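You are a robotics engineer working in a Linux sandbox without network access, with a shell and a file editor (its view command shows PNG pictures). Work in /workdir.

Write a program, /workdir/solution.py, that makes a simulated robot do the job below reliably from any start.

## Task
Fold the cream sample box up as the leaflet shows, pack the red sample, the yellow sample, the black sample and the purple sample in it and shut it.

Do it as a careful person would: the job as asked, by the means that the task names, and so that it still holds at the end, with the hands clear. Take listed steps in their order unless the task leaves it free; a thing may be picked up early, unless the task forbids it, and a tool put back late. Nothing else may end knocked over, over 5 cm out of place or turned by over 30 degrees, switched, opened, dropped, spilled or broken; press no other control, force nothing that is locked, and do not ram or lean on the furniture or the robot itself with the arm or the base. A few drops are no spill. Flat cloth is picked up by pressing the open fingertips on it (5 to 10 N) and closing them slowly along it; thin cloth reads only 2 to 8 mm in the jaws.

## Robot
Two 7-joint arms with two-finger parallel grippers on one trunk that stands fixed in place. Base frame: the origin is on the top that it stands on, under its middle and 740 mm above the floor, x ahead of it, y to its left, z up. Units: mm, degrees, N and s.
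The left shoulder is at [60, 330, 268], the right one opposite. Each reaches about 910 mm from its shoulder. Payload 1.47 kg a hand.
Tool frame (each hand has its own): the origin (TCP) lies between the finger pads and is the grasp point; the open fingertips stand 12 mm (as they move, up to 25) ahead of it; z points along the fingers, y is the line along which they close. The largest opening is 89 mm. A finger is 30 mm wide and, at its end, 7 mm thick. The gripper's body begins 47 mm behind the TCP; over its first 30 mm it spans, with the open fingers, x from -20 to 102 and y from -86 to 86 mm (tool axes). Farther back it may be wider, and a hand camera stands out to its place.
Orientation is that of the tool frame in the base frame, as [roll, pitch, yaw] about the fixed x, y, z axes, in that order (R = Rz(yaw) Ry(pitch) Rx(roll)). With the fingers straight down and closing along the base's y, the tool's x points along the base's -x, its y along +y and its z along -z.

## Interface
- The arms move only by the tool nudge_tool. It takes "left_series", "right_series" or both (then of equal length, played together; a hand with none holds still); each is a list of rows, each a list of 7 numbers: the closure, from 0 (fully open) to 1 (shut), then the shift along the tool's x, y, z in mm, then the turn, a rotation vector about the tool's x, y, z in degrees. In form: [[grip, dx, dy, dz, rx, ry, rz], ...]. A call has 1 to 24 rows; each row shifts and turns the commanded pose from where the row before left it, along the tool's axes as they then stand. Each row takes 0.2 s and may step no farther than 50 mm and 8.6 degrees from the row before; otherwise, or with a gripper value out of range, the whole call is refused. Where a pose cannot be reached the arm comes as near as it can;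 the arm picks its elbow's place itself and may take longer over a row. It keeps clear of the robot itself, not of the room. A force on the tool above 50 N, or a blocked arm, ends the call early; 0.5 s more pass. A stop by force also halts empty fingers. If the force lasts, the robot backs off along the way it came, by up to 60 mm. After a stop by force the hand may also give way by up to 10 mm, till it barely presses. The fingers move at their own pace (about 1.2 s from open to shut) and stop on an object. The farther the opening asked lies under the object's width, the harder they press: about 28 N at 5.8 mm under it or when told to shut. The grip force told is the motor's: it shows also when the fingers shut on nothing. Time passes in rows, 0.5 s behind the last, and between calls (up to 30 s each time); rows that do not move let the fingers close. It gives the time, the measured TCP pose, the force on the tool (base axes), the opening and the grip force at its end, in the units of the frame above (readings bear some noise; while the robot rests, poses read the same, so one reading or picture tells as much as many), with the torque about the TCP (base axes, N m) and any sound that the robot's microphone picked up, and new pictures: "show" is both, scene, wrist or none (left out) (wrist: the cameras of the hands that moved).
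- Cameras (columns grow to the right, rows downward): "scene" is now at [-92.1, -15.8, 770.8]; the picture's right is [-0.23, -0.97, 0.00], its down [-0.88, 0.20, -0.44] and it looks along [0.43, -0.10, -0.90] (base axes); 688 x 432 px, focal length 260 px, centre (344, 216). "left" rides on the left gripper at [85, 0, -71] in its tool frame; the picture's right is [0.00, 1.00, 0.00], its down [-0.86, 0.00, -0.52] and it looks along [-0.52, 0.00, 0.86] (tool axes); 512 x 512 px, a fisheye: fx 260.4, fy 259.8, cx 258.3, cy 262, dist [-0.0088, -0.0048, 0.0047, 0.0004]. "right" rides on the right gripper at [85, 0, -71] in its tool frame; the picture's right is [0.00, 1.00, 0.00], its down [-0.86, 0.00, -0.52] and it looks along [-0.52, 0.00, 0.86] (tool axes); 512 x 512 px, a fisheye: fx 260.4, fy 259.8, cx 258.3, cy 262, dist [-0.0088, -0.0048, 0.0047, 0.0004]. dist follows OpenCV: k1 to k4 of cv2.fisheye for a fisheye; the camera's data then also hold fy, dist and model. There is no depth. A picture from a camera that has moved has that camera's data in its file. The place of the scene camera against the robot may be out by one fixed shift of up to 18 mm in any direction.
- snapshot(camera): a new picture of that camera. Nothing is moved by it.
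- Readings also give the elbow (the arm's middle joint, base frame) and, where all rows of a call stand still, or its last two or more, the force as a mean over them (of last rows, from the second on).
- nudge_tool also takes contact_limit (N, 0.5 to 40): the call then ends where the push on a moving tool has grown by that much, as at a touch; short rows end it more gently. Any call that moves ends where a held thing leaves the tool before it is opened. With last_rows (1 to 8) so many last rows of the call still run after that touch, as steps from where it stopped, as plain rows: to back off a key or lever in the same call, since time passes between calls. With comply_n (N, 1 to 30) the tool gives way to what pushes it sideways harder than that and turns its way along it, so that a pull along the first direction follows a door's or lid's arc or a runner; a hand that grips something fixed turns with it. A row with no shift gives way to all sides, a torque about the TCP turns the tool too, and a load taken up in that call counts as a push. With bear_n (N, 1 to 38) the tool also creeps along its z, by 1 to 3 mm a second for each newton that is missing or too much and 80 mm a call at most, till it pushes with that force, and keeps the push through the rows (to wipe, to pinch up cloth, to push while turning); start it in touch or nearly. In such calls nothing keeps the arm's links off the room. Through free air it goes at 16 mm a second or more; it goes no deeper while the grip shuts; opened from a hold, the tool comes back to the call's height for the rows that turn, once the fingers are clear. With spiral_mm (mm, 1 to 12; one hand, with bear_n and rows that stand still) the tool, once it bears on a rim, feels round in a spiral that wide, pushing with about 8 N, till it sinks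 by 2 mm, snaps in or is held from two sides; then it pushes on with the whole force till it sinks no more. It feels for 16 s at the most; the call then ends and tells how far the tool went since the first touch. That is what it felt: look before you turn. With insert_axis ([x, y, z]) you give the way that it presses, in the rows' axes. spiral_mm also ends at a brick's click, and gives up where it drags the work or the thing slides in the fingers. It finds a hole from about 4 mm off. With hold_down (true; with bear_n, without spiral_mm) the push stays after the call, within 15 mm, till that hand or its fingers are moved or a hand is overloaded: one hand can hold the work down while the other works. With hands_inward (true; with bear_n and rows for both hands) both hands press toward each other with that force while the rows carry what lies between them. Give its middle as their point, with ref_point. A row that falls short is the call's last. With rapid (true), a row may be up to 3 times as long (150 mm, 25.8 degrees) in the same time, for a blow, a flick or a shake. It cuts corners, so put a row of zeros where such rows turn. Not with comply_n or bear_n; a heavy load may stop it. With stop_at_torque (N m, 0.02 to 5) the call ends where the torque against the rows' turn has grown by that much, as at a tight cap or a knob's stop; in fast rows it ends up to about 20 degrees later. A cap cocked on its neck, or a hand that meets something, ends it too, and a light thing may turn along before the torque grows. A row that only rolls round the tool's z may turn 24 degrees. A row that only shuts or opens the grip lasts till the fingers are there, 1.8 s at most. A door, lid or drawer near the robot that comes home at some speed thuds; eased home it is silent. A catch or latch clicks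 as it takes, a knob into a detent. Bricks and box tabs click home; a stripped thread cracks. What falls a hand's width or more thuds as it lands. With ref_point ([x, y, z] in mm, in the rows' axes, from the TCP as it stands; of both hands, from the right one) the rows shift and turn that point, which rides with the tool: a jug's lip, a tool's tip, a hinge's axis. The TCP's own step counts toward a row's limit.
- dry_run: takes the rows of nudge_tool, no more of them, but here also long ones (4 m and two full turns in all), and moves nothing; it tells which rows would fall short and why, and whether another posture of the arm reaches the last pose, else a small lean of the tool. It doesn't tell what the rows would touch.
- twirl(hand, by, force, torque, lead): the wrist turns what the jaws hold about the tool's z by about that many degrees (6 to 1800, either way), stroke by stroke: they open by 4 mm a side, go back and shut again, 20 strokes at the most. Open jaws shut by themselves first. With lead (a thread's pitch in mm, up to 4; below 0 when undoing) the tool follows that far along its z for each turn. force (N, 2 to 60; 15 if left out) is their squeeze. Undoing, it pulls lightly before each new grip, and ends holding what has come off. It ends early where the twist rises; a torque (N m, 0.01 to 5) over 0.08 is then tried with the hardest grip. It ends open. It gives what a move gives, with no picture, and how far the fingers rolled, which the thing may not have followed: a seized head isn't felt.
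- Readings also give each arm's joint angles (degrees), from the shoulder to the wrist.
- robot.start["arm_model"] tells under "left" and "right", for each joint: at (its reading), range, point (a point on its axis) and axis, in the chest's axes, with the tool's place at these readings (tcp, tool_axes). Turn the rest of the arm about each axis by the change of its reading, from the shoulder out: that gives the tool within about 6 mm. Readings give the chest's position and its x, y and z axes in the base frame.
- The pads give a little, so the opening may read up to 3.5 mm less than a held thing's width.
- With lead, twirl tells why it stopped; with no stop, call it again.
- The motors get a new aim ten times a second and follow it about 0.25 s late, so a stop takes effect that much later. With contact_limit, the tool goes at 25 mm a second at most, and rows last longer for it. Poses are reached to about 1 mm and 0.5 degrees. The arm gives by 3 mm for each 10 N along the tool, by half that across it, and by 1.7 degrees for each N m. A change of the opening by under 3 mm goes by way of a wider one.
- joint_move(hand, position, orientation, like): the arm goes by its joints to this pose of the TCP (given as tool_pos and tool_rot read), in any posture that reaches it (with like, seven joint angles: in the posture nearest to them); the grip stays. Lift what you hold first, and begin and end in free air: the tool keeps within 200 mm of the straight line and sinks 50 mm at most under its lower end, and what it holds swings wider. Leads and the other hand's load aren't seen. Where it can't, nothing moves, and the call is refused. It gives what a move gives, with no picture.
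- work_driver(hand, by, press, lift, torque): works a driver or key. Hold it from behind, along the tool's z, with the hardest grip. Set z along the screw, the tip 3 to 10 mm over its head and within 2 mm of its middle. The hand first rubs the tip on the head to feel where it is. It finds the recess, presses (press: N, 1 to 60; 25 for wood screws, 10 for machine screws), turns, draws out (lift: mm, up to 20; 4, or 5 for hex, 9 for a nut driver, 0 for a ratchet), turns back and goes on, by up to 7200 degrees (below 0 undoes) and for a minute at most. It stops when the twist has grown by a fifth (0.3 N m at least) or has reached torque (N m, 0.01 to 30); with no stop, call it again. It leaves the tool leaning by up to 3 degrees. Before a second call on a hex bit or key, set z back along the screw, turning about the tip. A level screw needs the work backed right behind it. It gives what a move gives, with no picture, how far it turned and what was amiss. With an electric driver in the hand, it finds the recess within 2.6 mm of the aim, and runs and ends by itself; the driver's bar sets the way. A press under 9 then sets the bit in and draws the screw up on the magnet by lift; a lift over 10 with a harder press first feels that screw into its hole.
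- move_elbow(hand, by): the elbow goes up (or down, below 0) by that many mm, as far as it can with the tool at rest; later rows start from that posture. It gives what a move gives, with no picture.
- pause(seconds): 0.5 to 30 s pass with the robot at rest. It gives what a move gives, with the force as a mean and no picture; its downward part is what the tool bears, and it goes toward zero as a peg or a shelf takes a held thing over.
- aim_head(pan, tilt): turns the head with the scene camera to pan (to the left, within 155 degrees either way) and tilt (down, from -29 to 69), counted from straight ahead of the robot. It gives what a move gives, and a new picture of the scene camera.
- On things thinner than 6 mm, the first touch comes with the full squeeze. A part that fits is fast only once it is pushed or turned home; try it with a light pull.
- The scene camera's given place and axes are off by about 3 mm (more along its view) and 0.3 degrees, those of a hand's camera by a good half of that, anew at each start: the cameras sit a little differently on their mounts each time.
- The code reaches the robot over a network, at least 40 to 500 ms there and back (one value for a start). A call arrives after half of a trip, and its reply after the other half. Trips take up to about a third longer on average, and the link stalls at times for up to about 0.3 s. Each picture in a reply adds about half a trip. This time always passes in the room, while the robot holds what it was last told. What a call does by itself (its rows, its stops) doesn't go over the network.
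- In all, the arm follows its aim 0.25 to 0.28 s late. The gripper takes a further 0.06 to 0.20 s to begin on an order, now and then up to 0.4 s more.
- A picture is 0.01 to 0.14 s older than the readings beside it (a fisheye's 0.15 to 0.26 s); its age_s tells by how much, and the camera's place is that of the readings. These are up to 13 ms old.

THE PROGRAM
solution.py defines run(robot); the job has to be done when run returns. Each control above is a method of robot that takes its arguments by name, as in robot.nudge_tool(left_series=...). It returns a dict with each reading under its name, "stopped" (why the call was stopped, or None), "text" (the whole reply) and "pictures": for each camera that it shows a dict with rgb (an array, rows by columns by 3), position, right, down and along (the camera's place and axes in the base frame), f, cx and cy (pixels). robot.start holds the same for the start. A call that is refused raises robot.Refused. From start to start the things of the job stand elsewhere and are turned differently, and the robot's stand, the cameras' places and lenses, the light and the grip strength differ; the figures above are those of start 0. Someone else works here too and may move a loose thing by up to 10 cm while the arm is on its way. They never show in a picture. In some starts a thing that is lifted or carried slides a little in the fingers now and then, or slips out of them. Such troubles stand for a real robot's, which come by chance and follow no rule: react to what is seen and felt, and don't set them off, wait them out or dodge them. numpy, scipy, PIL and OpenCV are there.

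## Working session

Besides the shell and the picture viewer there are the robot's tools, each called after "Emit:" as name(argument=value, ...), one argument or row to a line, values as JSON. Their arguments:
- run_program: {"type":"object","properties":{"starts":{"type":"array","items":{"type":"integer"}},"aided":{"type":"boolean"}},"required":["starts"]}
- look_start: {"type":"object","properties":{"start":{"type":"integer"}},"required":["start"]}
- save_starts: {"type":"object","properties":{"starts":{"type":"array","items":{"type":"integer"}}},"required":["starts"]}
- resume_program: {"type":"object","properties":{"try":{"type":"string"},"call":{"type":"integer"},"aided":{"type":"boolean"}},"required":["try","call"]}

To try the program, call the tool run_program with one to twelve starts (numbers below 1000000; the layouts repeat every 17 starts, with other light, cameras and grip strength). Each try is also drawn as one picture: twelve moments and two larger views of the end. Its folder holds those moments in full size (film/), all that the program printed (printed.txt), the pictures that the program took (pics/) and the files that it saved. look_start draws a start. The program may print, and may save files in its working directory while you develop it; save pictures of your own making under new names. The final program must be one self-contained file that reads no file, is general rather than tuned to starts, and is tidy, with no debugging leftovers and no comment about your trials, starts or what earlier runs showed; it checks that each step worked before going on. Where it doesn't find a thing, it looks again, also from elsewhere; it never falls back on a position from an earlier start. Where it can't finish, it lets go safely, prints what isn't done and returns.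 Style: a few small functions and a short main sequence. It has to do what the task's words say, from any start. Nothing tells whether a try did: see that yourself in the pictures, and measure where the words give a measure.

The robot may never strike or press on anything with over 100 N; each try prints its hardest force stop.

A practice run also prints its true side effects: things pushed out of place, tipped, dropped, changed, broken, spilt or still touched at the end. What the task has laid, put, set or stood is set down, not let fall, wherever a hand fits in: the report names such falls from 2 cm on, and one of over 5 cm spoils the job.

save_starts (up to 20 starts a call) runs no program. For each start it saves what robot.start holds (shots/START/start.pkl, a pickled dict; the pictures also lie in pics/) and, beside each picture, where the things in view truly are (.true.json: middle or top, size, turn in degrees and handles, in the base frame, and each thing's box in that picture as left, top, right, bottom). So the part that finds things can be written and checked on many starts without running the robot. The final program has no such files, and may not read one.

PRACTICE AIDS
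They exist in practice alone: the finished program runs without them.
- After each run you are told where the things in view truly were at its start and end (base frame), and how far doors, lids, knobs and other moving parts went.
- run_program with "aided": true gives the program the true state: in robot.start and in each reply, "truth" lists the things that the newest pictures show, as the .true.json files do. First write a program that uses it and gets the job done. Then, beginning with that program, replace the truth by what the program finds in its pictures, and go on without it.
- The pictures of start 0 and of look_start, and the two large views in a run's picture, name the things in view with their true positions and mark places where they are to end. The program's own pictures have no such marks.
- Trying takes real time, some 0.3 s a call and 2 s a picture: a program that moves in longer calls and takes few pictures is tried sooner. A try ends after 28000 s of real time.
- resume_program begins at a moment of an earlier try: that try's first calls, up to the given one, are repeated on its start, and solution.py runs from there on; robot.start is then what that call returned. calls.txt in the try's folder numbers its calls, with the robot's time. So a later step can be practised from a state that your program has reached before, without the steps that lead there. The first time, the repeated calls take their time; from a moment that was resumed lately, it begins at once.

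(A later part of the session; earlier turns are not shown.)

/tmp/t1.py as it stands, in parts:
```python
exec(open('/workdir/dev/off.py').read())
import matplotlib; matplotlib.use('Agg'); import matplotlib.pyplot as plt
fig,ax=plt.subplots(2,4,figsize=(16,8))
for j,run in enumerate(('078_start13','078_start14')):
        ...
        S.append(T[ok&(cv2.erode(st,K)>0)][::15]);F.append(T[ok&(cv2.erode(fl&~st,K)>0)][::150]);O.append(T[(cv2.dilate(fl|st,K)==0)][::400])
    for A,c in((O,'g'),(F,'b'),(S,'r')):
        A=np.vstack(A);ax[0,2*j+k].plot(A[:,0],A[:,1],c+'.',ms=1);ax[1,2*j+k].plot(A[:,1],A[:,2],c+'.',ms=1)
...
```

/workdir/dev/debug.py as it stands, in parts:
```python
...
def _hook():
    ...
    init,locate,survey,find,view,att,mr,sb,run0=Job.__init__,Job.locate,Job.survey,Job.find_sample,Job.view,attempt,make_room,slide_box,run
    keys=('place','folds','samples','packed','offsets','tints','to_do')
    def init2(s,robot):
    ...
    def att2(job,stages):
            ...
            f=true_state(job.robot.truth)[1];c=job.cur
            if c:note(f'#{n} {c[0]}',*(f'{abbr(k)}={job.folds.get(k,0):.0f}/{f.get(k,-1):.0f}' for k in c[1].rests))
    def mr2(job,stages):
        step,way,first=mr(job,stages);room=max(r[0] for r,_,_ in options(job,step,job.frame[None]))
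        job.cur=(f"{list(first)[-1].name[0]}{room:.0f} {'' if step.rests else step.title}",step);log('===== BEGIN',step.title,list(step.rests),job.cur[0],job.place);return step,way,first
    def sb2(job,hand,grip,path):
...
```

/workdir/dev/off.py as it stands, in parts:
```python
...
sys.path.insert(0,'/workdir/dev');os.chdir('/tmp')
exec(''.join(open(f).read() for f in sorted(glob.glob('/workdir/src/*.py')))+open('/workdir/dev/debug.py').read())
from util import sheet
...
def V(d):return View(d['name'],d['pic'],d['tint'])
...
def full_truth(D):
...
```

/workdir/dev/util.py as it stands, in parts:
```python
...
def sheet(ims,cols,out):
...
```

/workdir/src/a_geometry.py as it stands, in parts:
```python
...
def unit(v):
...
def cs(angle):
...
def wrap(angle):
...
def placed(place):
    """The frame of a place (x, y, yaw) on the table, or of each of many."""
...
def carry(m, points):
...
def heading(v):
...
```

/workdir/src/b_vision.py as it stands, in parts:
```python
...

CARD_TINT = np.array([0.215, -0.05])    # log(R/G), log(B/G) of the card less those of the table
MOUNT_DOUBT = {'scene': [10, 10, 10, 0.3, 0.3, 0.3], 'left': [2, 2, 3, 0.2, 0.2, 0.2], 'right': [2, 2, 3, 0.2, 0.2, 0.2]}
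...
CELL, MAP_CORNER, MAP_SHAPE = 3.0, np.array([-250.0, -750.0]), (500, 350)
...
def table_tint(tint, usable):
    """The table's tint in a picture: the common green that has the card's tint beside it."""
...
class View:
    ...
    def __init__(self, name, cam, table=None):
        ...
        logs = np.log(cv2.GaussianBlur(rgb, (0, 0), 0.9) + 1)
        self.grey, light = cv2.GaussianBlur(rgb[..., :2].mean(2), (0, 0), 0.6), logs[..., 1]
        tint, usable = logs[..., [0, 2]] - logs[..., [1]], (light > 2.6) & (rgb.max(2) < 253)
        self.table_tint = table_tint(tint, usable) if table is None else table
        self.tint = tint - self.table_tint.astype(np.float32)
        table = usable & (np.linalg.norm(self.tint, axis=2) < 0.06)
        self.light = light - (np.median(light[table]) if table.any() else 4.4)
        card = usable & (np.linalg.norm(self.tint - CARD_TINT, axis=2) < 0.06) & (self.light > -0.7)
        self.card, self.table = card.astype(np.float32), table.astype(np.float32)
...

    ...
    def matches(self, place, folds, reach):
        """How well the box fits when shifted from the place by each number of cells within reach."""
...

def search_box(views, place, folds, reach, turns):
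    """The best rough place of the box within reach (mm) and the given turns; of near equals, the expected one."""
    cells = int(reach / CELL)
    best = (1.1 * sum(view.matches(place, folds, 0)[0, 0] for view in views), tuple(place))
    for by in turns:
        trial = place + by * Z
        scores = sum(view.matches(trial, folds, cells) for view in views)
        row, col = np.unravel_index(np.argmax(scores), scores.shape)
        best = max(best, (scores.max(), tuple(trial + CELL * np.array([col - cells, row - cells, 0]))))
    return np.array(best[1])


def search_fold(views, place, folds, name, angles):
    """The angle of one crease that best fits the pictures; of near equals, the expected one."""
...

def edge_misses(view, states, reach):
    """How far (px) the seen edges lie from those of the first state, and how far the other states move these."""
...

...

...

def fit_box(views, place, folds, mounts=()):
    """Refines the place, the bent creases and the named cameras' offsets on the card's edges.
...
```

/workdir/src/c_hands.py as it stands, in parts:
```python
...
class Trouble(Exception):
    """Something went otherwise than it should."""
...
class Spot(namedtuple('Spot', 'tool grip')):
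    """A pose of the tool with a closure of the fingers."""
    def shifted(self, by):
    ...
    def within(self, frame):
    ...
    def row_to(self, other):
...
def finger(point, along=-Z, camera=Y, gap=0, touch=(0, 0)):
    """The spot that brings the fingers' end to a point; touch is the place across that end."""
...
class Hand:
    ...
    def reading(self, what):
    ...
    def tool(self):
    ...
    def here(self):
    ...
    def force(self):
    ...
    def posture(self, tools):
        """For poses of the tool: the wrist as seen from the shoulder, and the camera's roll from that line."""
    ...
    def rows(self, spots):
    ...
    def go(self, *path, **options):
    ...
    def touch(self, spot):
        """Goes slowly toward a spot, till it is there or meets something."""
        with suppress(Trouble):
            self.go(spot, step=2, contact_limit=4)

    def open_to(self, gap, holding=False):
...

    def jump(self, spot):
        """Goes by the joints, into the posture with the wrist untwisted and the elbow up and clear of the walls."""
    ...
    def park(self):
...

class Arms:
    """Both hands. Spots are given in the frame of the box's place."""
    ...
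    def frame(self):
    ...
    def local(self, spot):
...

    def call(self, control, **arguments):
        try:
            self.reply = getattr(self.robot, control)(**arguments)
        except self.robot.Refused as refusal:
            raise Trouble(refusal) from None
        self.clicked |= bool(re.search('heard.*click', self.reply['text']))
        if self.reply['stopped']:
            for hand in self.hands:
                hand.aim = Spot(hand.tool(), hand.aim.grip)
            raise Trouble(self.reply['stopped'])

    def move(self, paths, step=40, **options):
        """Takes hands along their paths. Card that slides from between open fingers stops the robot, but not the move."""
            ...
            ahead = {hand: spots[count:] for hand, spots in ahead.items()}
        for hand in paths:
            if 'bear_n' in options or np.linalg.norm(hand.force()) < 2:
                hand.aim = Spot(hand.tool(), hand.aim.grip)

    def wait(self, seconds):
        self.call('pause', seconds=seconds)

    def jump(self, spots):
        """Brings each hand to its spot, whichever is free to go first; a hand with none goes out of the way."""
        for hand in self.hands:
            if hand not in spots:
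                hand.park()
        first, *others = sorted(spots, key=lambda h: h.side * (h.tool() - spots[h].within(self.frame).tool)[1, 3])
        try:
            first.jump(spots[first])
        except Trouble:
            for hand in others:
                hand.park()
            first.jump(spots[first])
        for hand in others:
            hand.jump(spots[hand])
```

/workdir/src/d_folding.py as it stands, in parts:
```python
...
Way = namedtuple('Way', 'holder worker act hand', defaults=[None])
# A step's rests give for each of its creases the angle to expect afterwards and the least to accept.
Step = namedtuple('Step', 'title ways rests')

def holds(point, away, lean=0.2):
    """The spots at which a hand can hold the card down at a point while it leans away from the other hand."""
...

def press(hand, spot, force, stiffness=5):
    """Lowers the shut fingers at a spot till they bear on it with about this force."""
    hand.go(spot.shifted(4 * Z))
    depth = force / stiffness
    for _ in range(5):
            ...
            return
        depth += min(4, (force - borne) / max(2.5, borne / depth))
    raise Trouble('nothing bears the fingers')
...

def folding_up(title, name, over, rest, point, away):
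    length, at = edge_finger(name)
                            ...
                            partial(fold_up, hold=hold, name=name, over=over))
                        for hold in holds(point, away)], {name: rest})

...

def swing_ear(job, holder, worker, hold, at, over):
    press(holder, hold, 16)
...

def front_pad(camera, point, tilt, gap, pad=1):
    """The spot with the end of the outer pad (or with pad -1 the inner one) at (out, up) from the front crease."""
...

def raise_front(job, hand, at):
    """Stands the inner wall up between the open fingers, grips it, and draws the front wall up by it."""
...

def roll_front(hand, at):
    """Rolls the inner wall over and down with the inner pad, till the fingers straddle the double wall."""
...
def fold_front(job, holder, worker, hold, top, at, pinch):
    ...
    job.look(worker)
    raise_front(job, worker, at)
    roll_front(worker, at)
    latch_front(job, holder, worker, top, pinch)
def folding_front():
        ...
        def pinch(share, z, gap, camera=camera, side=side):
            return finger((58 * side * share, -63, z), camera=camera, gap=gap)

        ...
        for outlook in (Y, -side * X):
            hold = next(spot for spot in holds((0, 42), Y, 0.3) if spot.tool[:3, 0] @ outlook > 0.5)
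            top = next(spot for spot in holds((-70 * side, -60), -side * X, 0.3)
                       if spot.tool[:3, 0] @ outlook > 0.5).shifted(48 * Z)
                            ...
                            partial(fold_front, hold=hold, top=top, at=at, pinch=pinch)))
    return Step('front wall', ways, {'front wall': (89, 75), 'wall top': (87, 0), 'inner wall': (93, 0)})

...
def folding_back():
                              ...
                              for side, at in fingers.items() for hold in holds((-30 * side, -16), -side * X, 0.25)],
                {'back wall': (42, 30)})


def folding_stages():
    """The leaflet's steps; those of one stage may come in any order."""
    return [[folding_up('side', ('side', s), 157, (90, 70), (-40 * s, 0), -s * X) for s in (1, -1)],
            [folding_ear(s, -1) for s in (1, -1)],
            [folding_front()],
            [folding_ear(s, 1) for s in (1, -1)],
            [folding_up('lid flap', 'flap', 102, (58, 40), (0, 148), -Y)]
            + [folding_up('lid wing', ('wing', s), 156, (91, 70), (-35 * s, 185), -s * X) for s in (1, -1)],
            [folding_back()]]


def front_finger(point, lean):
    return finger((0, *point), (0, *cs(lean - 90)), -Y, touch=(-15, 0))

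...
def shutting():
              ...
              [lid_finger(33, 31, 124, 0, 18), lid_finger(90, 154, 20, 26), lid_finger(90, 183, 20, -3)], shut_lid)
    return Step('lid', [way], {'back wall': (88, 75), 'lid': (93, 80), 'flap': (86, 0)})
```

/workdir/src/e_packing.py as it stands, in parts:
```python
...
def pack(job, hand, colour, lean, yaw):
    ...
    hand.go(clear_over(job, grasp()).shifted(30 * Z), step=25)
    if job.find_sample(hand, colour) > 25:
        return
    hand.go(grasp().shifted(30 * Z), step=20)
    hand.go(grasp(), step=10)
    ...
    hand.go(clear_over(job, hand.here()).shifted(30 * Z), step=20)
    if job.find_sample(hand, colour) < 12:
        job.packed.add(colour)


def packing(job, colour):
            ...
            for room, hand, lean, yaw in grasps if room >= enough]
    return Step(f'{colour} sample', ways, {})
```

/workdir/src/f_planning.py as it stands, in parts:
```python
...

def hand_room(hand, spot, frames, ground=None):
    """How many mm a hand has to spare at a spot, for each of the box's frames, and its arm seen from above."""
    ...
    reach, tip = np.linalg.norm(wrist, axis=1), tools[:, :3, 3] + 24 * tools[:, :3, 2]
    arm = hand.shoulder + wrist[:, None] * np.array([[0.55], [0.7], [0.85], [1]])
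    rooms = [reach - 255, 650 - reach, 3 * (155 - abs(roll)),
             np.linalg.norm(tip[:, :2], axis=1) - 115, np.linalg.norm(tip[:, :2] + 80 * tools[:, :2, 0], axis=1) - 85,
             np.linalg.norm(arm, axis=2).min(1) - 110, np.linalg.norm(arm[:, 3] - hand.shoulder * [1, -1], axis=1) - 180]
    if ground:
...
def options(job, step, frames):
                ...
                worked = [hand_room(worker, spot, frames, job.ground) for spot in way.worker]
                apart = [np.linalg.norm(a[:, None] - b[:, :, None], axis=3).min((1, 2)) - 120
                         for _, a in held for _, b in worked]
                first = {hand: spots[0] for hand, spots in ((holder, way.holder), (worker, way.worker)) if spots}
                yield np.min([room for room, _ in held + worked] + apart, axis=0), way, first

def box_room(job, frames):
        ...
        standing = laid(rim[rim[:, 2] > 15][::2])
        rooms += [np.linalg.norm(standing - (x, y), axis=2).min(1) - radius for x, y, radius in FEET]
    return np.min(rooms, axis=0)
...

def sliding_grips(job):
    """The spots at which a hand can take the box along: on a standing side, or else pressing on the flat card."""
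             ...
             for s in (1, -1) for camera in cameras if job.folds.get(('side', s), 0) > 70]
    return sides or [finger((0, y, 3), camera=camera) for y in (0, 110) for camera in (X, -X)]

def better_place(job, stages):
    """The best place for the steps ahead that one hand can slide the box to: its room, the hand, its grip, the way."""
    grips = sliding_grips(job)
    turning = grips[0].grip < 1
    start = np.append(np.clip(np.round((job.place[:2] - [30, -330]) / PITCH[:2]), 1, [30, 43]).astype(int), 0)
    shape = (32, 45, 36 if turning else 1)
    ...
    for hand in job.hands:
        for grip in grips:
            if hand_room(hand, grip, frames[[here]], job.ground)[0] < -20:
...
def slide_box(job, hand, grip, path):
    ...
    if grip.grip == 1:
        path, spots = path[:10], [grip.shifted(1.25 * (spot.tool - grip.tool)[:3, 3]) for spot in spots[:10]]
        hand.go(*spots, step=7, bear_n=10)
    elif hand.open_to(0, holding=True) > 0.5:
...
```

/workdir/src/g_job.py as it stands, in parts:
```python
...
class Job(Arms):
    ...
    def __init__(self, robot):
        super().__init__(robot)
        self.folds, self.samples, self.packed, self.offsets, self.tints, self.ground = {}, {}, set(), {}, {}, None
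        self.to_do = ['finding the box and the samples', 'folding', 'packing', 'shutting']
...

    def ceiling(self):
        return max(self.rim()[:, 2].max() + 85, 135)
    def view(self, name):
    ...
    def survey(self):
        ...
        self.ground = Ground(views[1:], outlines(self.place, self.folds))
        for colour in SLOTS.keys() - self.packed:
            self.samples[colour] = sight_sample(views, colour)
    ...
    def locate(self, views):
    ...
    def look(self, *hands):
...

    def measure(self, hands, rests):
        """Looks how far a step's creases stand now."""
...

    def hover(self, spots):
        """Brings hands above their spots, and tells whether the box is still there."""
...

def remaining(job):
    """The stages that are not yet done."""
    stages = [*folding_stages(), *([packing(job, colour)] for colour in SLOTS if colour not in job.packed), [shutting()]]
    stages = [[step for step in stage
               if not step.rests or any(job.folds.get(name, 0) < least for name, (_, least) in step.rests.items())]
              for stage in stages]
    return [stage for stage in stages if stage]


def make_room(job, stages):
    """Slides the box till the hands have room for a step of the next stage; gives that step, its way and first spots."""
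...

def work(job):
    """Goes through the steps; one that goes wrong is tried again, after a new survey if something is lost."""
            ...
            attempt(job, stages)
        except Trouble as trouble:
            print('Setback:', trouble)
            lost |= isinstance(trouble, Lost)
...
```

View /tmp/s.png

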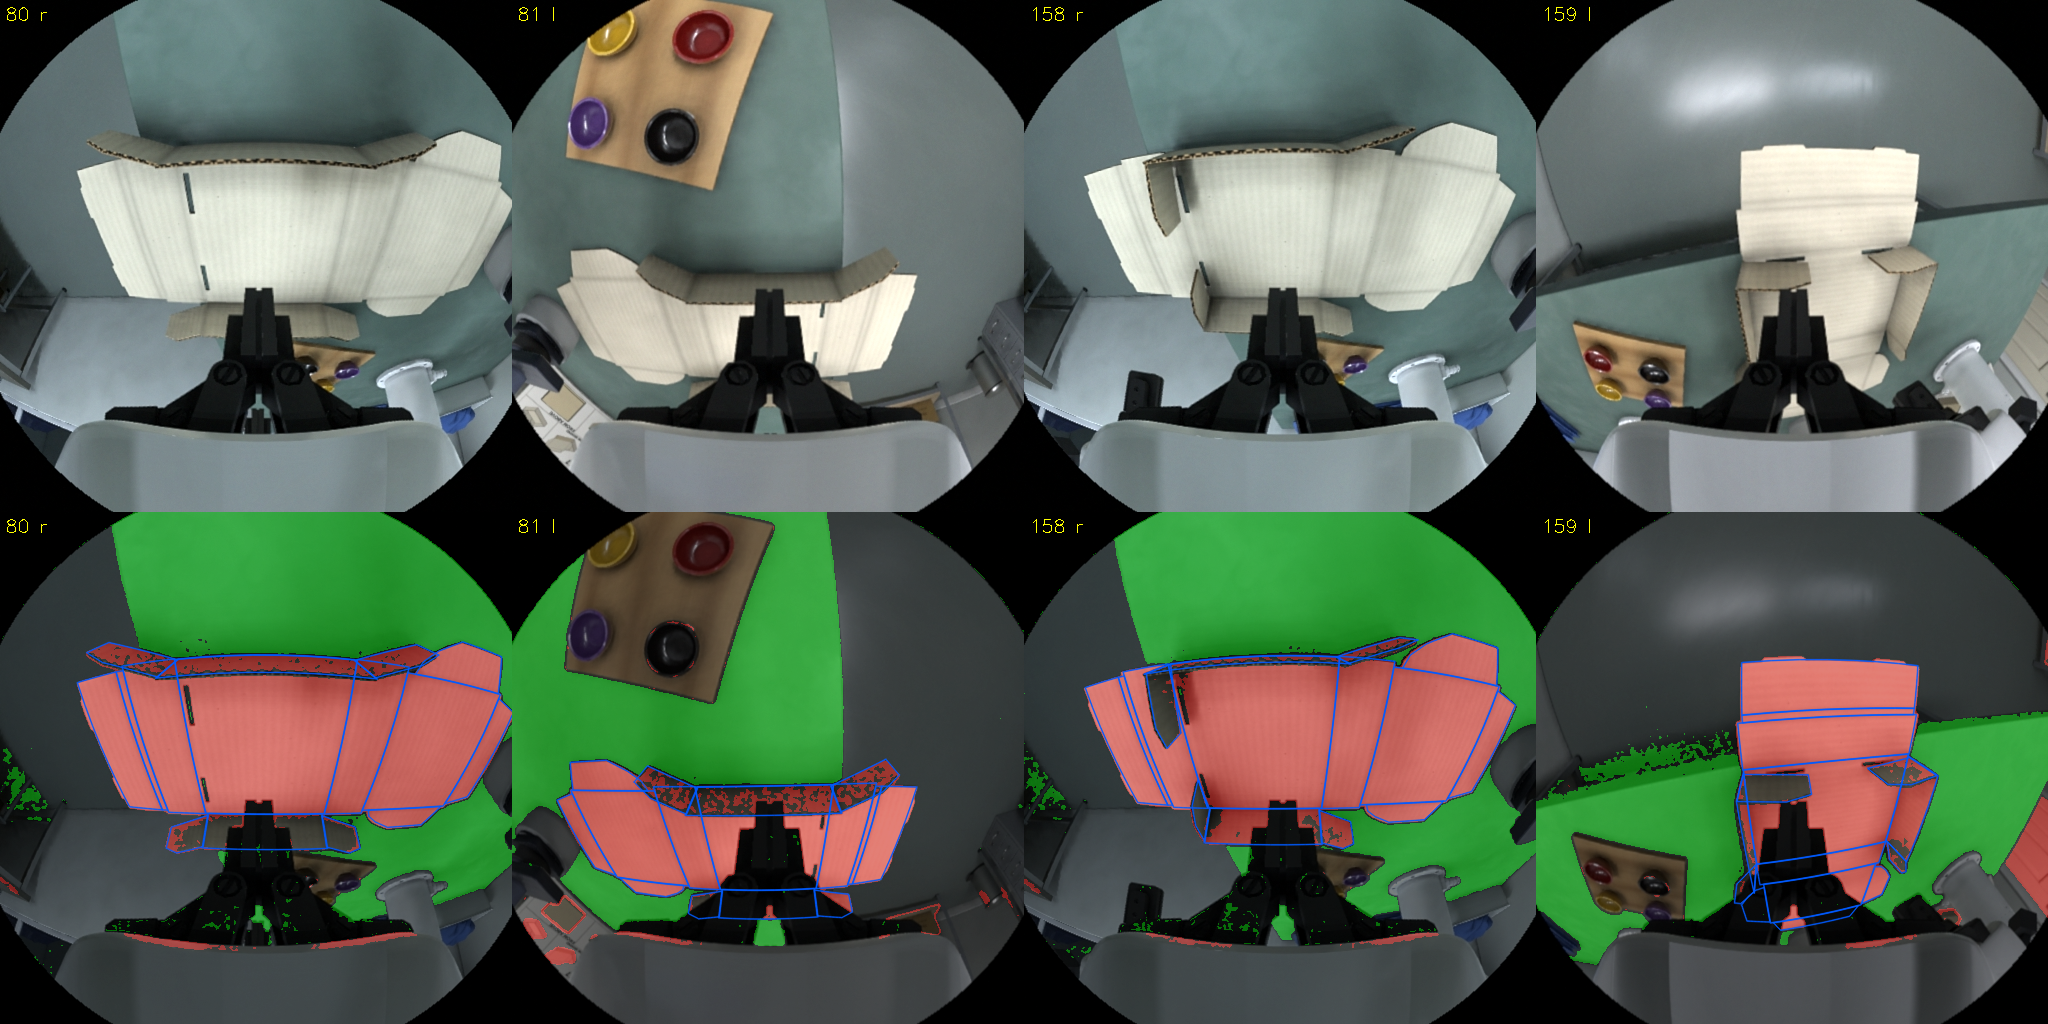

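```bash
cd /workdir; python3 - <<'E'
s=open('/tmp/t1.py').read()
s=s.replace("import matplotlib; matplotlib.use('Agg'); import matplotlib.pyplot as plt\nfig,ax=plt.subplots(2,4,figsize=(16,8))","ims=[];im2=[]")
s=s[:s.index("    for A,c in")]+'''    a=np.full((300,300,3),255,np.uint8);b=a.copy()
    for g in range(0,300,50):a[g]=a[:,g]=b[g]=b[:,g]=200
    for A,c in((O,(0,160,0)),(F,(0,0,255)),(S,(255,0,0))):
        A=np.vstack(A);I=lambda x:np.clip(x,0,299).astype(int)
        a[I(100-A[:,1]*500),I(50+A[:,0]*500)]=c;b[I(100-A[:,2]*100),I(200+A[:,1]*500)]=c
    ims.append(a);im2.append(b);print(np.percentile(np.vstack(S),[3,25,50,75,97],axis=0).T.round(2).tolist())
sheet(ims+im2,4,'/tmp/s.png')
'''
open('/tmp/t1.py','w').write(s)
E
python3 /tmp/t1.py
```

```text
[[0.19, 0.21, 0.23, 0.24, 0.25], [-0.13, -0.11, -0.1, -0.1, -0.08], [-0.43, -0.07, 0.11, 0.26, 0.39]]
[[0.18, 0.19, 0.2, 0.21, 0.25], [-0.13, -0.1, -0.1, -0.09, -0.08], [-0.34, -0.16, -0.05, 0.03, 0.15]]Traceback (most recent call last):
  File "/tmp/t1.py", line 18, in <module>
    ims.append(a);im2.append(b);print(np.percentile(np.vstack(S),[3,25,50,75,97],axis=0).T.round(2).tolist())
                                      ~~~~~~~~~~~~~^^^^^^^^^^^^^^^^^^^^^^^^^^^^^^^^^^^^^
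    return _quantile_unchecked(
        a, q, axis, out, overwrite_input, method, keepdims, weights)
    return _ureduce(a,
                    func=_quantile_ureduce_func,
    ...<5 lines>...
                    overwrite_input=overwrite_input,
                    method=method)
    r = func(a, **kwargs)
    result = _quantile(arr,
                       quantiles=q,
    ...<2 lines>...
                       out=out,
                       weights=wgt)
    slices_having_nans = np.isnan(arr[-1, ...])
                                  ~~~^^^^^^^^^
IndexError: index -1 is out of bounds for axis 0 with size 0
```

View /tmp/s.png

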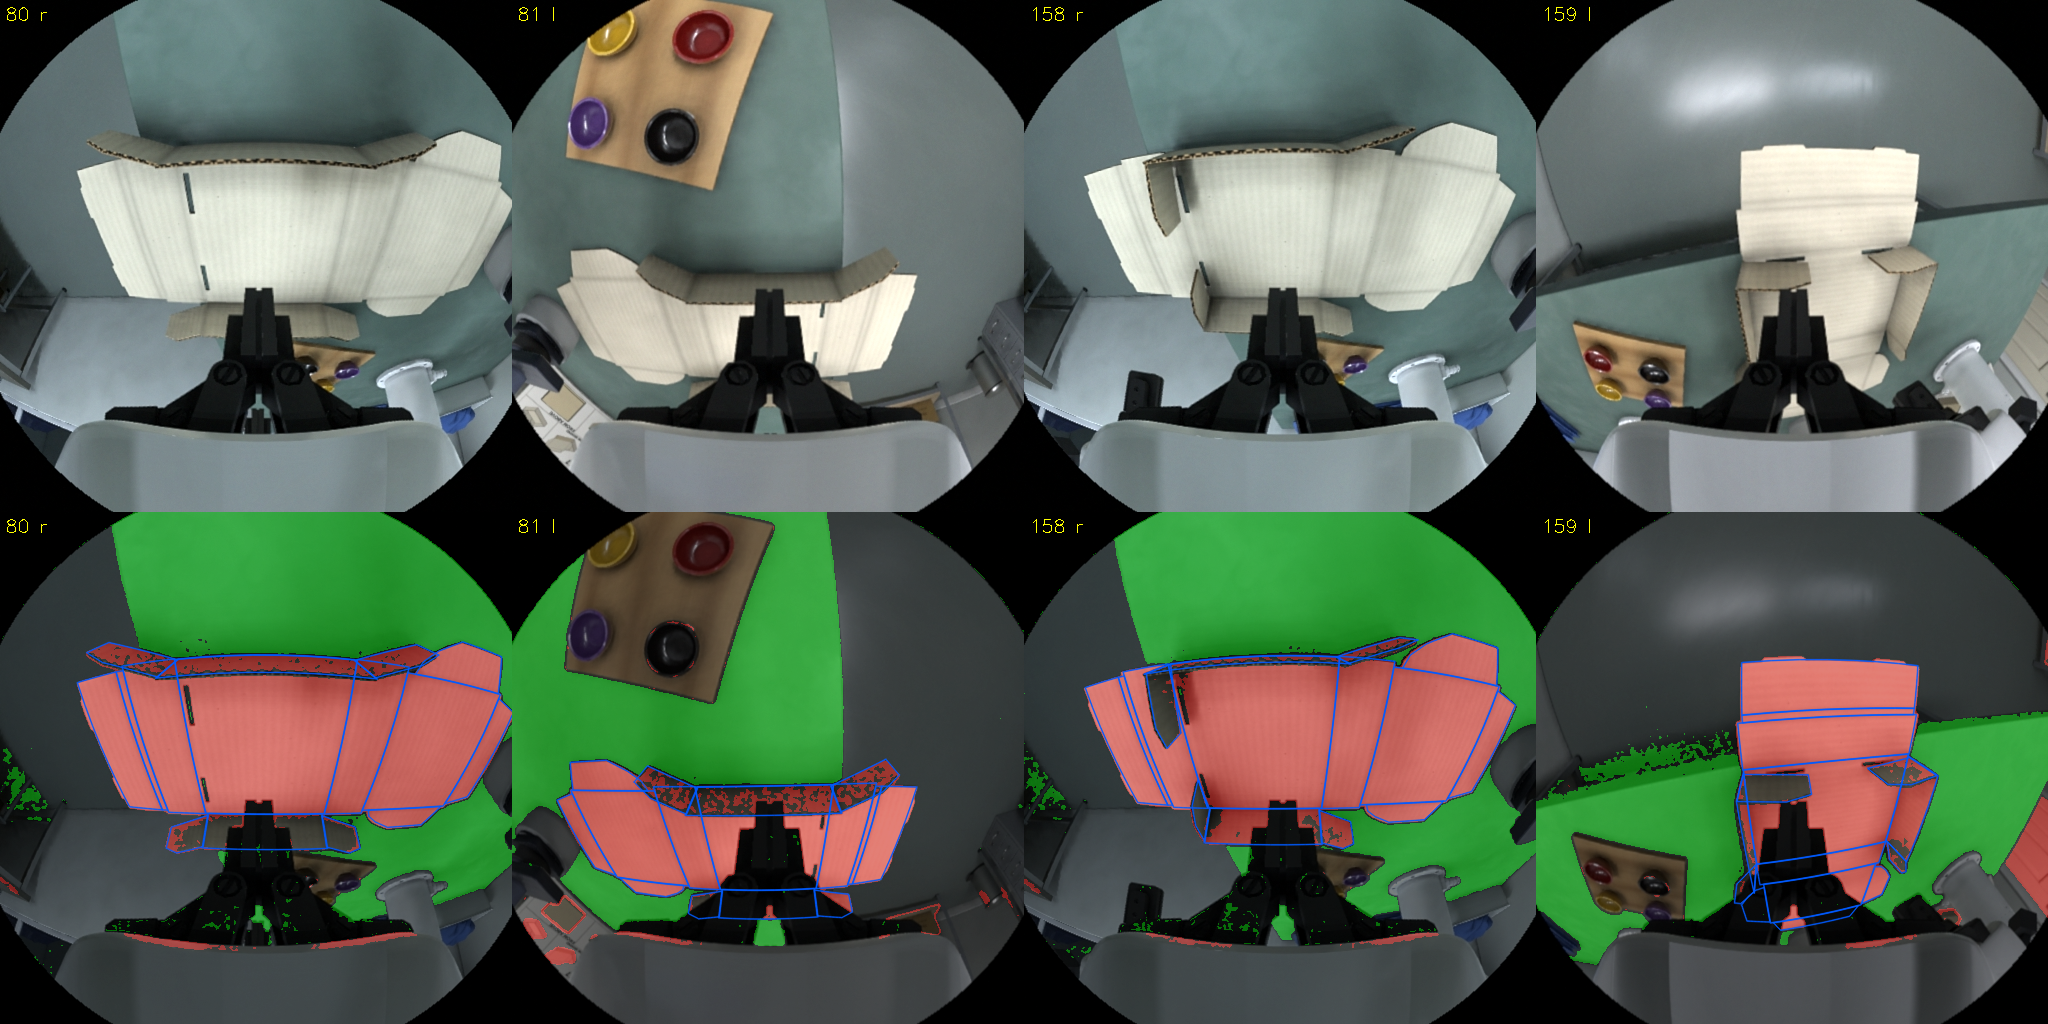

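```bash
cd /workdir; python3 - <<'E'
def sub(f,*pairs):
    s=open(f).read()
    for a,b in zip(pairs[::2],pairs[1::2]):
        assert s.count(a)==1,(f,a,s.count(a));s=s.replace(a,b)
    open(f,'w').write(s)
def cut(f,a,b,new):
    s=open(f).read();i=s.index(a);j=s.index(b,i) if b else len(s);open(f,'w').write(s[:i]+new+s[j:])
open('dev/ed.py','w').write('''def sub(f,*pairs):
    f='/workdir/'+f;s=open(f).read()
    for a,b in zip(pairs[::2],pairs[1::2]):
        assert s.count(a)==1,(f,a,s.count(a));s=s.replace(a,b)
    open(f,'w').write(s)
def cut(f,a,b,new):
    f='/workdir/'+f;s=open(f).read();i=s.index(a);j=s.index(b,i) if b else len(s);open(f,'w').write(s[:i]+new+s[j:])
A,B,C,D,E,F,G='src/a_geometry.py src/b_vision.py src/c_hands.py src/d_folding.py src/e_packing.py src/f_planning.py src/g_job.py'.split()
''')
A,B,C,D,E,F,G='src/a_geometry.py src/b_vision.py src/c_hands.py src/d_folding.py src/e_packing.py src/f_planning.py src/g_job.py'.split()
sub(B,"card = usable & (np.linalg.norm(self.tint - CARD_TINT, axis=2) < 0.06) & (self.light > -0.7)",
"card = usable & (np.linalg.norm((self.tint - CARD_TINT + [0, 0.025]) / [0.065, 0.085], axis=2) < 1) & (self.light > -0.7)",
"self.grey, light = cv2.GaussianBlur(rgb[..., :2].mean(2), (0, 0), 0.6), logs[..., 1]\n","light = logs[..., 1]\n",
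"        self.tint = tint - self.table_tint.astype(np.float32)\n","        self.tint = tint - self.table_tint.astype(np.float32)\n        self.grey = cv2.GaussianBlur(rgb[..., 0] - GK * float(np.exp(self.table_tint[0])) * rgb[..., 1], (0, 0), 0.7)\n",
"CARD_TINT = ","GK = 0.6\nCARD_TINT = ")
cut(B,"def search_box","def edge_misses",'''def search_box(views, place, folds, reach, turns):
    """The best fit and rough place of the box within reach (mm) and these turns; of near equals, the expected one."""
    cells = int(reach / CELL)
    best = (1.1 * sum(view.matches(place, folds, 0)[0, 0] for view in views), tuple(place))
    for by in turns:
        trial = place + by * Z
        scores = sum(view.matches(trial, folds, cells) for view in views)
        row, col = np.unravel_index(np.argmax(scores), scores.shape)
        best = max(best, (scores.max(), tuple(trial + CELL * np.array([col - cells, row - cells, 0]))))
    return np.array(best[1])


''')
cut(C,"    def jump(self, spot):","class Arms",'''    def jump(self, spot, like=None):
        """Goes by the joints, into the posture with the wrist untwisted and the elbow up and clear of the walls."""
        goal = spot.within(self.arms.frame)
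        wrist, roll = self.posture(goal.tool)
        inward = -self.side * heading(wrist)
        swivel = np.clip(inward + 20, 0, 55) * np.interp(np.linalg.norm(wrist), [400, 520], [1, 0])
        like = [inward - swivel, -10, swivel, 140, 0, 55, self.side * roll] if like is None else like
        if np.linalg.norm(self.aim.row_to(goal)[1:]) > 1:
            self.arms.call('joint_move', hand=self.name, position=goal.tool[:3, 3].tolist(), like=np.array(like).tolist(),
                           orientation=Rotation.from_matrix(goal.tool[:3, :3]).as_euler('xyz', degrees=True).tolist())
            self.aim = Spot(goal.tool, self.aim.grip)
        if goal.grip != self.aim.grip:
            self.arms.call('nudge_tool', **self.rows([goal]))

    def home(self):
        return self.arms.local(Spot(finger((*self.shoulder + [400, 0], 300), camera=X).tool, self.aim.grip))

    def face_front(self):
        """Turns an arm that points far out to the side round its base, so that no part of it rises meanwhile."""
        by = self.side * heading(self.posture(self.tool())[0]) - 15
        if by > 20:
            about = placed([*self.shoulder, -self.side * by]) @ placed([*-self.shoulder, 0])
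            self.jump(self.arms.local(self.aim.within(about)), self.reading('joint angles') + by * np.eye(7)[0])


''')
cut(C,"    def call(self","    def move(",'''    def call(self, control, **arguments):
        self.reply = getattr(self.robot, control)(**arguments)
        self.clicked |= bool(re.search('heard.*click', self.reply['text']))
        for hand in self.hands:
            short = f'{hand.name} hand out of reach' in self.reply['text']
            if self.reply['stopped'] or short or ('bear_n' in arguments and hand.name + '_series' in arguments):
                hand.aim = Spot(hand.tool(), hand.aim.grip)
        if self.reply['stopped']:
            raise Trouble(self.reply['stopped'])

''')
cut(C,"        for hand in paths:\n            if 'bear_n'",None,'''
    def wait(self, seconds):
        self.call('pause', seconds=seconds)

    def jump(self, spots):
        """Brings each hand to its spot; a hand with none goes out of the way. Hands that bar each other first part."""
        def in_turn(spots):
            goals = {hand: spots.get(hand) or hand.home() for hand in self.hands}
            for hand in sorted(goals, key=lambda h: h.side * (h.tool() - goals[h].within(self.frame).tool)[1, 3]):
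                hand.jump(goals[hand])

        try:
            in_turn(spots)
        except self.robot.Refused:
            self.move({hand: [hand.here().shifted(40 * hand.side * self.frame[1, :3])] for hand in self.hands})
            in_turn({})
            in_turn(spots)
''')
sub(D,"# A step's rests give for each of its creases the angle to expect afterwards and the least to accept.\nStep = namedtuple('Step', 'title ways rests')",
"# A step's outcomes are the angles that it may leave its creases at, first those of success.\nStep = namedtuple('Step', 'title ways outcomes')\nSIDES = {1: 'right', -1: 'left'}",
"def press(hand, spot, force, stiffness=5):","def press(hand, spot, force, stiffness=4):",
"depth += min(4, (force - borne) / max(2.5, borne / depth))","depth += min(5, (force - borne) / max(2.5, borne / depth))",
"    hand.go(spot.shifted(4 * Z))\n","    hand.go(spot.shifted(6 * Z), step=30)\n",
"def folding_up(title, name, over, rest, point, away):","def folding_up(title, name, over, success, point, away):",
"for hold in holds(point, away)], {name: rest})","for hold in holds(point, away)], [success, {name: 35}, {name: 0}])")
cut(D,"def swing_ear","def front_pad",'''def swing_ear(job, holder, worker, hold, at, over, righting):
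    press(holder, hold, 16)
    job.look(worker)
    worker.go(at(-65).shifted(45 * Z), at(-65), step=25)
    worker.go(*map(at, np.linspace(-65, over, 16)[1:]), step=14)
    job.wait(4)
    worker.go(*map(at, np.linspace(over, 60, 5)[1:]), at(60).shifted(50 * Z), *righting[:2], step=25)
    worker.go(*righting[1:], step=6)


def folding_ear(side, end):
    """An ear's step. Swinging it in bends the side out, so the fingers end by pushing that upright."""
    (name, over), ways = (('front ear', side), 155) if end < 0 else (('back ear', side), 151), []
    for camera in (Y, -Y):
        at = partial(ear_finger, side, end, camera)
        righting = [finger((side * x, 25 * end, z), -Z - 0.2 * side * X, camera)
                    for x, z in ((112, 63), (112, 35), (95, 35), (95, 35), (108, 35))]
        ways += [Way([hold], [at(-65), at(20), at(110)], partial(swing_ear, hold=hold, at=at, over=over, righting=righting))
                 for hold in holds((-45 * side, -28 * end), -side * X)]
    return Step(f'{SIDES[side]} {name[0]}', ways, [{name: angle} for angle in (90, 20, -30)])


''')
cut(D,"def raise_front","def roll_front",'''def start_inner_wall(job, hand, at):
    """Bends the inner wall up by its edge with the outer pad, while the inner one keeps the wall top down."""
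    arc = ((4, 5, 0.5), (8, 6, -2.5), (14, 6.5, -3), (20, 7, -2), (28, 7.5, 0), (36, 7.5, 2), (45, 7.5, 4), (55, 7.5, 6), (65, 7, 7))
    hand.go(at((103, 60), 2, 50), at((103, 14), 2, 50), step=20)
    hand.go(at((103, 2), 2, 50), at((103, -1.5), 4, 50), step=6)
    hand.go(at((96, -1.5), 4, 50), at((93, -1.5), 4, 50), step=6)
    hand.go(*(at((48.5, -1.3) + (48 - depth) * cs(a), tilt, 50) for a, depth, tilt in arc), step=9)
    lifted = np.linalg.norm(hand.force()) > 1.5
    hand.go(at((80, 42), 7, 50), at((100, 30), 7, 50), step=20)
    if not lifted:
        raise Trouble('the edge slips off the fingers')


def raise_front(job, hand, at):
    """Stands the inner wall up between the open fingers, grips it, and draws the front wall up by it."""
    hand.go(at((100, 30), 7, 50), at((102, 1), 7, 50), step=15)
    arc = ((14, 0, 10), (25, 0, 11), (35, 0, 12), (45, 0, 13), (55, 0, 14), (65, 1, 15), (75, 2, 17), (85, 3, 20))
    hand.go(*(at((49.5 + out, -below) + 47 * cs(a), 7, 50) for a, out, below in arc),
            at((53, 22), 4, 25), *[at((51, 22), 0, 0)] * 3, step=10)
    if hand.reading('finger_gap') < 0.8:
        raise Trouble('the inner wall is not between the fingers')
    hand.go(*(at(45 * cs(a) + 6.8 * cs(20 + a * 5 / 6) + 19 * cs(90 + tilt) - [1.5 * cs(a)[0], 0], -tilt, 0)
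              for a, tilt in zip(np.linspace(8, 92, 9), np.linspace(0, 12, 9))), step=10)
    job.wait(2)
    hand.go(at((30, 75), 0, 40), at((50, 80), 7, 50), at((50, 115), 7, 50), step=15)


''')
sub(D,"    raise_front(job, worker, at)\n","""    if not job.folds.get('inner wall'):
        start_inner_wall(job, worker, at)
    if not job.folds.get('front wall'):
        raise_front(job, worker, at)
""",
"58 * side * share","60 * side * share","holds((0, 42), Y, 0.3)","holds((0, 44), Y, 0.45)","holds((-70 * side, -60), -side * X, 0.3)","holds((-68 * side, -60), -side * X, 0.45)",
"    return Step('front wall', ways, {'front wall': (89, 75), 'wall top': (87, 0), 'inner wall': (93, 0)})",
"""    outcomes = ((89, 87, 93), (58, 40, 55), (45, 15, 40), (0, 0, 40), (0, 0, 0))
    return Step('front wall', ways, [dict(zip(('front wall', 'wall top', 'inner wall'), angles)) for angles in outcomes])""",
"{'back wall': (42, 30)})","[{'back wall': angle} for angle in (42, 15, 0)])",
"{'back wall': (88, 75), 'lid': (93, 80), 'flap': (86, 0)})","[dict(zip(('back wall', 'lid', 'flap'), angles))\n                               for angles in ((88, 93, 86), (88, 70, 70), (50, 50, 60), (45, 25, 58), (42, 0, 58))])")
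cut(D,"def folding_stages","def front_finger",'''def folding_stages():
    """The leaflet's steps; those of one stage may come in any order."""
    return [[folding_up(f'{SIDES[s]} side', ('side', s), 157, {('side', s): 88, ('front ear', s): -28, ('back ear', s): -28},
                        (-40 * s, 0), -s * X) for s in SIDES],
            [folding_ear(s, -1) for s in SIDES],
            [folding_front()],
            [folding_ear(s, 1) for s in SIDES],
            [folding_up('lid flap', 'flap', 102, {'flap': 58}, (0, 148), -Y)]
            + [folding_up(f'{SIDES[s]} lid wing', ('wing', s), 156, {('wing', s): 90}, (-35 * s, 185), -s * X) for s in SIDES],
            [folding_back()]]


''')
sub(E,"    if job.find_sample(hand, colour) > 25:\n        return\n","    if job.find_sample(hand, colour) > 25:\n        raise Trouble('the sample has moved')\n",
"    if job.find_sample(hand, colour) < 12:\n        job.packed.add(colour)\n","    if job.find_sample(hand, colour) > 12:\n        raise Trouble('the sample is not in its slot')\n",
"ways, {})","ways, [])")
sub(F,"""             np.linalg.norm(tip[:, :2], axis=1) - 115, np.linalg.norm(tip[:, :2] + 80 * tools[:, :2, 0], axis=1) - 85,
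             np.linalg.norm(arm, axis=2).min(1) - 110, np.linalg.norm(arm[:, 3] - hand.shoulder * [1, -1], axis=1) - 180]""",
"""             apart(tip, 0) - 115, apart(camera, 0) - 85, apart(arm, 0).min(1) - 110,
             apart(arm[:, 3], other) - 180, apart(camera, other) - 150]""",
"    arm = hand.shoulder + wrist","    camera, other = (tools @ [80, 0, -70, 1])[:, :2], hand.shoulder * [1, -1]\n    arm = hand.shoulder + wrist",
"def hand_room(","def apart(a, b):\n    return np.linalg.norm(a[..., :2] - b, axis=-1)\n\n\ndef hand_room(",
"""                apart = [np.linalg.norm(a[:, None] - b[:, :, None], axis=3).min((1, 2)) - 120
                         for _, a in held for _, b in worked]""","                between = [apart(a[:, None], b[:, :, None]).min((1, 2)) - 120 for _, a in held for _, b in worked]",
"held + worked] + apart,","held + worked] + between,",
"np.linalg.norm(standing - (x, y), axis=2).min(1)","apart(standing, (x, y)).min(1)",
"def sliding_grips(job):","def sliding_grips(job, hand):",
"    return sides or [finger((0, y, 3), camera=camera) for y in (0, 110) for camera in (X, -X)]",
"    outward = unit([*job.place[:2] - hand.shoulder, 0]) @ job.frame[:3, :3]\n    return sides or [spot for y in (0, 110) for spot in holds((0, y), outward, 0.25)]",
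"    grips = sliding_grips(job)\n    turning = grips[0].grip < 1\n","    turning = any(job.folds.get(('side', s), 0) > 70 for s in SIDES)\n",
"for grip in grips:","for grip in sliding_grips(job, hand):",
"""        path, spots = path[:10], [grip.shifted(1.25 * (spot.tool - grip.tool)[:3, 3]) for spot in spots[:10]]
        hand.go(*spots, step=7, bear_n=10)""","""        path, spots = path[:8], [grip.shifted(1.3 * (spot.tool - grip.tool)[:3, 3]) for spot in spots[:8]]
        hand.go(grip, grip, grip, *spots, step=7, bear_n=8)""")
sub(G,"self.samples, self.packed, self.offsets","self.samples, self.done, self.offsets",
"            hand.park()\n\n    def survey","            hand.jump(hand.home())\n\n    def survey",
"        for hand in self.hands:\n            hand.park()\n        scene","        for hand in self.hands:\n            hand.face_front()\n        self.jump({})\n        scene",
"        for colour in SLOTS.keys() - self.packed:","        for colour in self.unpacked():",
"    def ceiling(self):","    def unpacked(self):\n        return [colour for colour in SLOTS if f'{colour} sample' not in self.done]\n\n    def ceiling(self):",
"        except Trouble as trouble:\n            print","        except (Trouble, job.robot.Refused) as trouble:\n            print",
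"    with suppress(Trouble):\n        for hand in job.hands:\n            hand.park()","    with suppress(Trouble, robot.Refused):\n        job.jump({})")
cut(G,"    def measure","    def hover",'''    def measure(self, hands, outcomes):
        """Looks which of these outcomes the creases show; of near equals, it is the first."""
        def fit(outcome):
            folds = self.folds | outcome
            place = search_box(views, self.place, folds, 24, range(-9, 10, 3))
            return sum(view.matches(place, folds, 3).max() for view in views) + 40 * (outcome is outcomes[0])

        views = [self.view(hand.name) for hand in hands]
        seen = max(outcomes, key=fit)
        self.folds |= seen
        self.locate(views)
        return seen

''')
cut(G,"def remaining","def make_room",'''def remaining(job):
    """The stages that are not yet done."""
    stages = [*folding_stages(), *([packing(job, colour)] for colour in job.unpacked()), [shutting()]]
    stages = [[step for step in stage if step.title not in job.done] for stage in stages]
    return [stage for stage in stages if stage]


''')
cut(G,"    try:\n        way.act","def work",'''    outcomes = step.outcomes[1:]
    try:
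        way.act(job, *first)
        outcomes = step.outcomes
    finally:
        job.let_go()
        seen = outcomes and job.measure(first, outcomes)
    if seen and seen is not step.outcomes[0]:
        raise Trouble(f'the {step.title} has not stayed folded')
    job.done.add(step.title)


''')
sub('dev/debug.py',"'packed'","'done'","for k in c[1].rests))","for k in(c[1].outcomes or[[]])[0]))","{'' if step.rests else step.title}","{'' if step.outcomes else step.title}","list(step.rests),","")
E
cat > /tmp/v1.py <<'E'
exec(open('/workdir/dev/off.py').read())
D=full_truth(views('078_start13'))[9:53]+full_truth(views('078_start14'))[9:24]
def exp(tf): return {k:(88 if v>60 else -28) for k,v in tf.items()}
for GK in(-1,0,.4,.6,.8):
    E=[];dd=[]
    for d in D:
        if d['true'][0] is None or d['name']=='scene':continue
        t=d['true'][0];p,_,_,doubt=fit_box([V(d)],t+[3,-2,1],exp(d['tf']));e=carry(np.linalg.inv(placed(t)),[*p[:2],0]);e[2]=wrap(p[2]-t[2]);E.append(e);dd.append(doubt)
    E=np.array(E);print(GK,E.mean(0).round(2).tolist(),E.std(0).round(2).tolist(),abs(E).max(0),np.mean(dd).round(2),max(dd))
E
python3 /tmp/v1.py
```

```text
-1 [0.25, -0.95, -0.13] [0.86, 0.57, 0.16] [1.9 2.2 0.5] 0.56 0.730019988697965
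0 [0.26, -0.96, -0.12] [0.79, 0.57, 0.14] [1.8 2.1 0.5] 0.56 0.7269427733849413
0.4 [0.28, -0.96, -0.11] [0.75, 0.56, 0.13] [1.8 2.1 0.5] 0.55 0.7276586465798722
0.6 [0.29, -0.95, -0.11] [0.71, 0.57, 0.13] [1.7 2.1 0.5] 0.55 0.7255277312900361
0.8 [0.34, -0.96, -0.09] [0.67, 0.56, 0.12] [1.7 2.1 0.5] 0.54 0.7270943691101609
```

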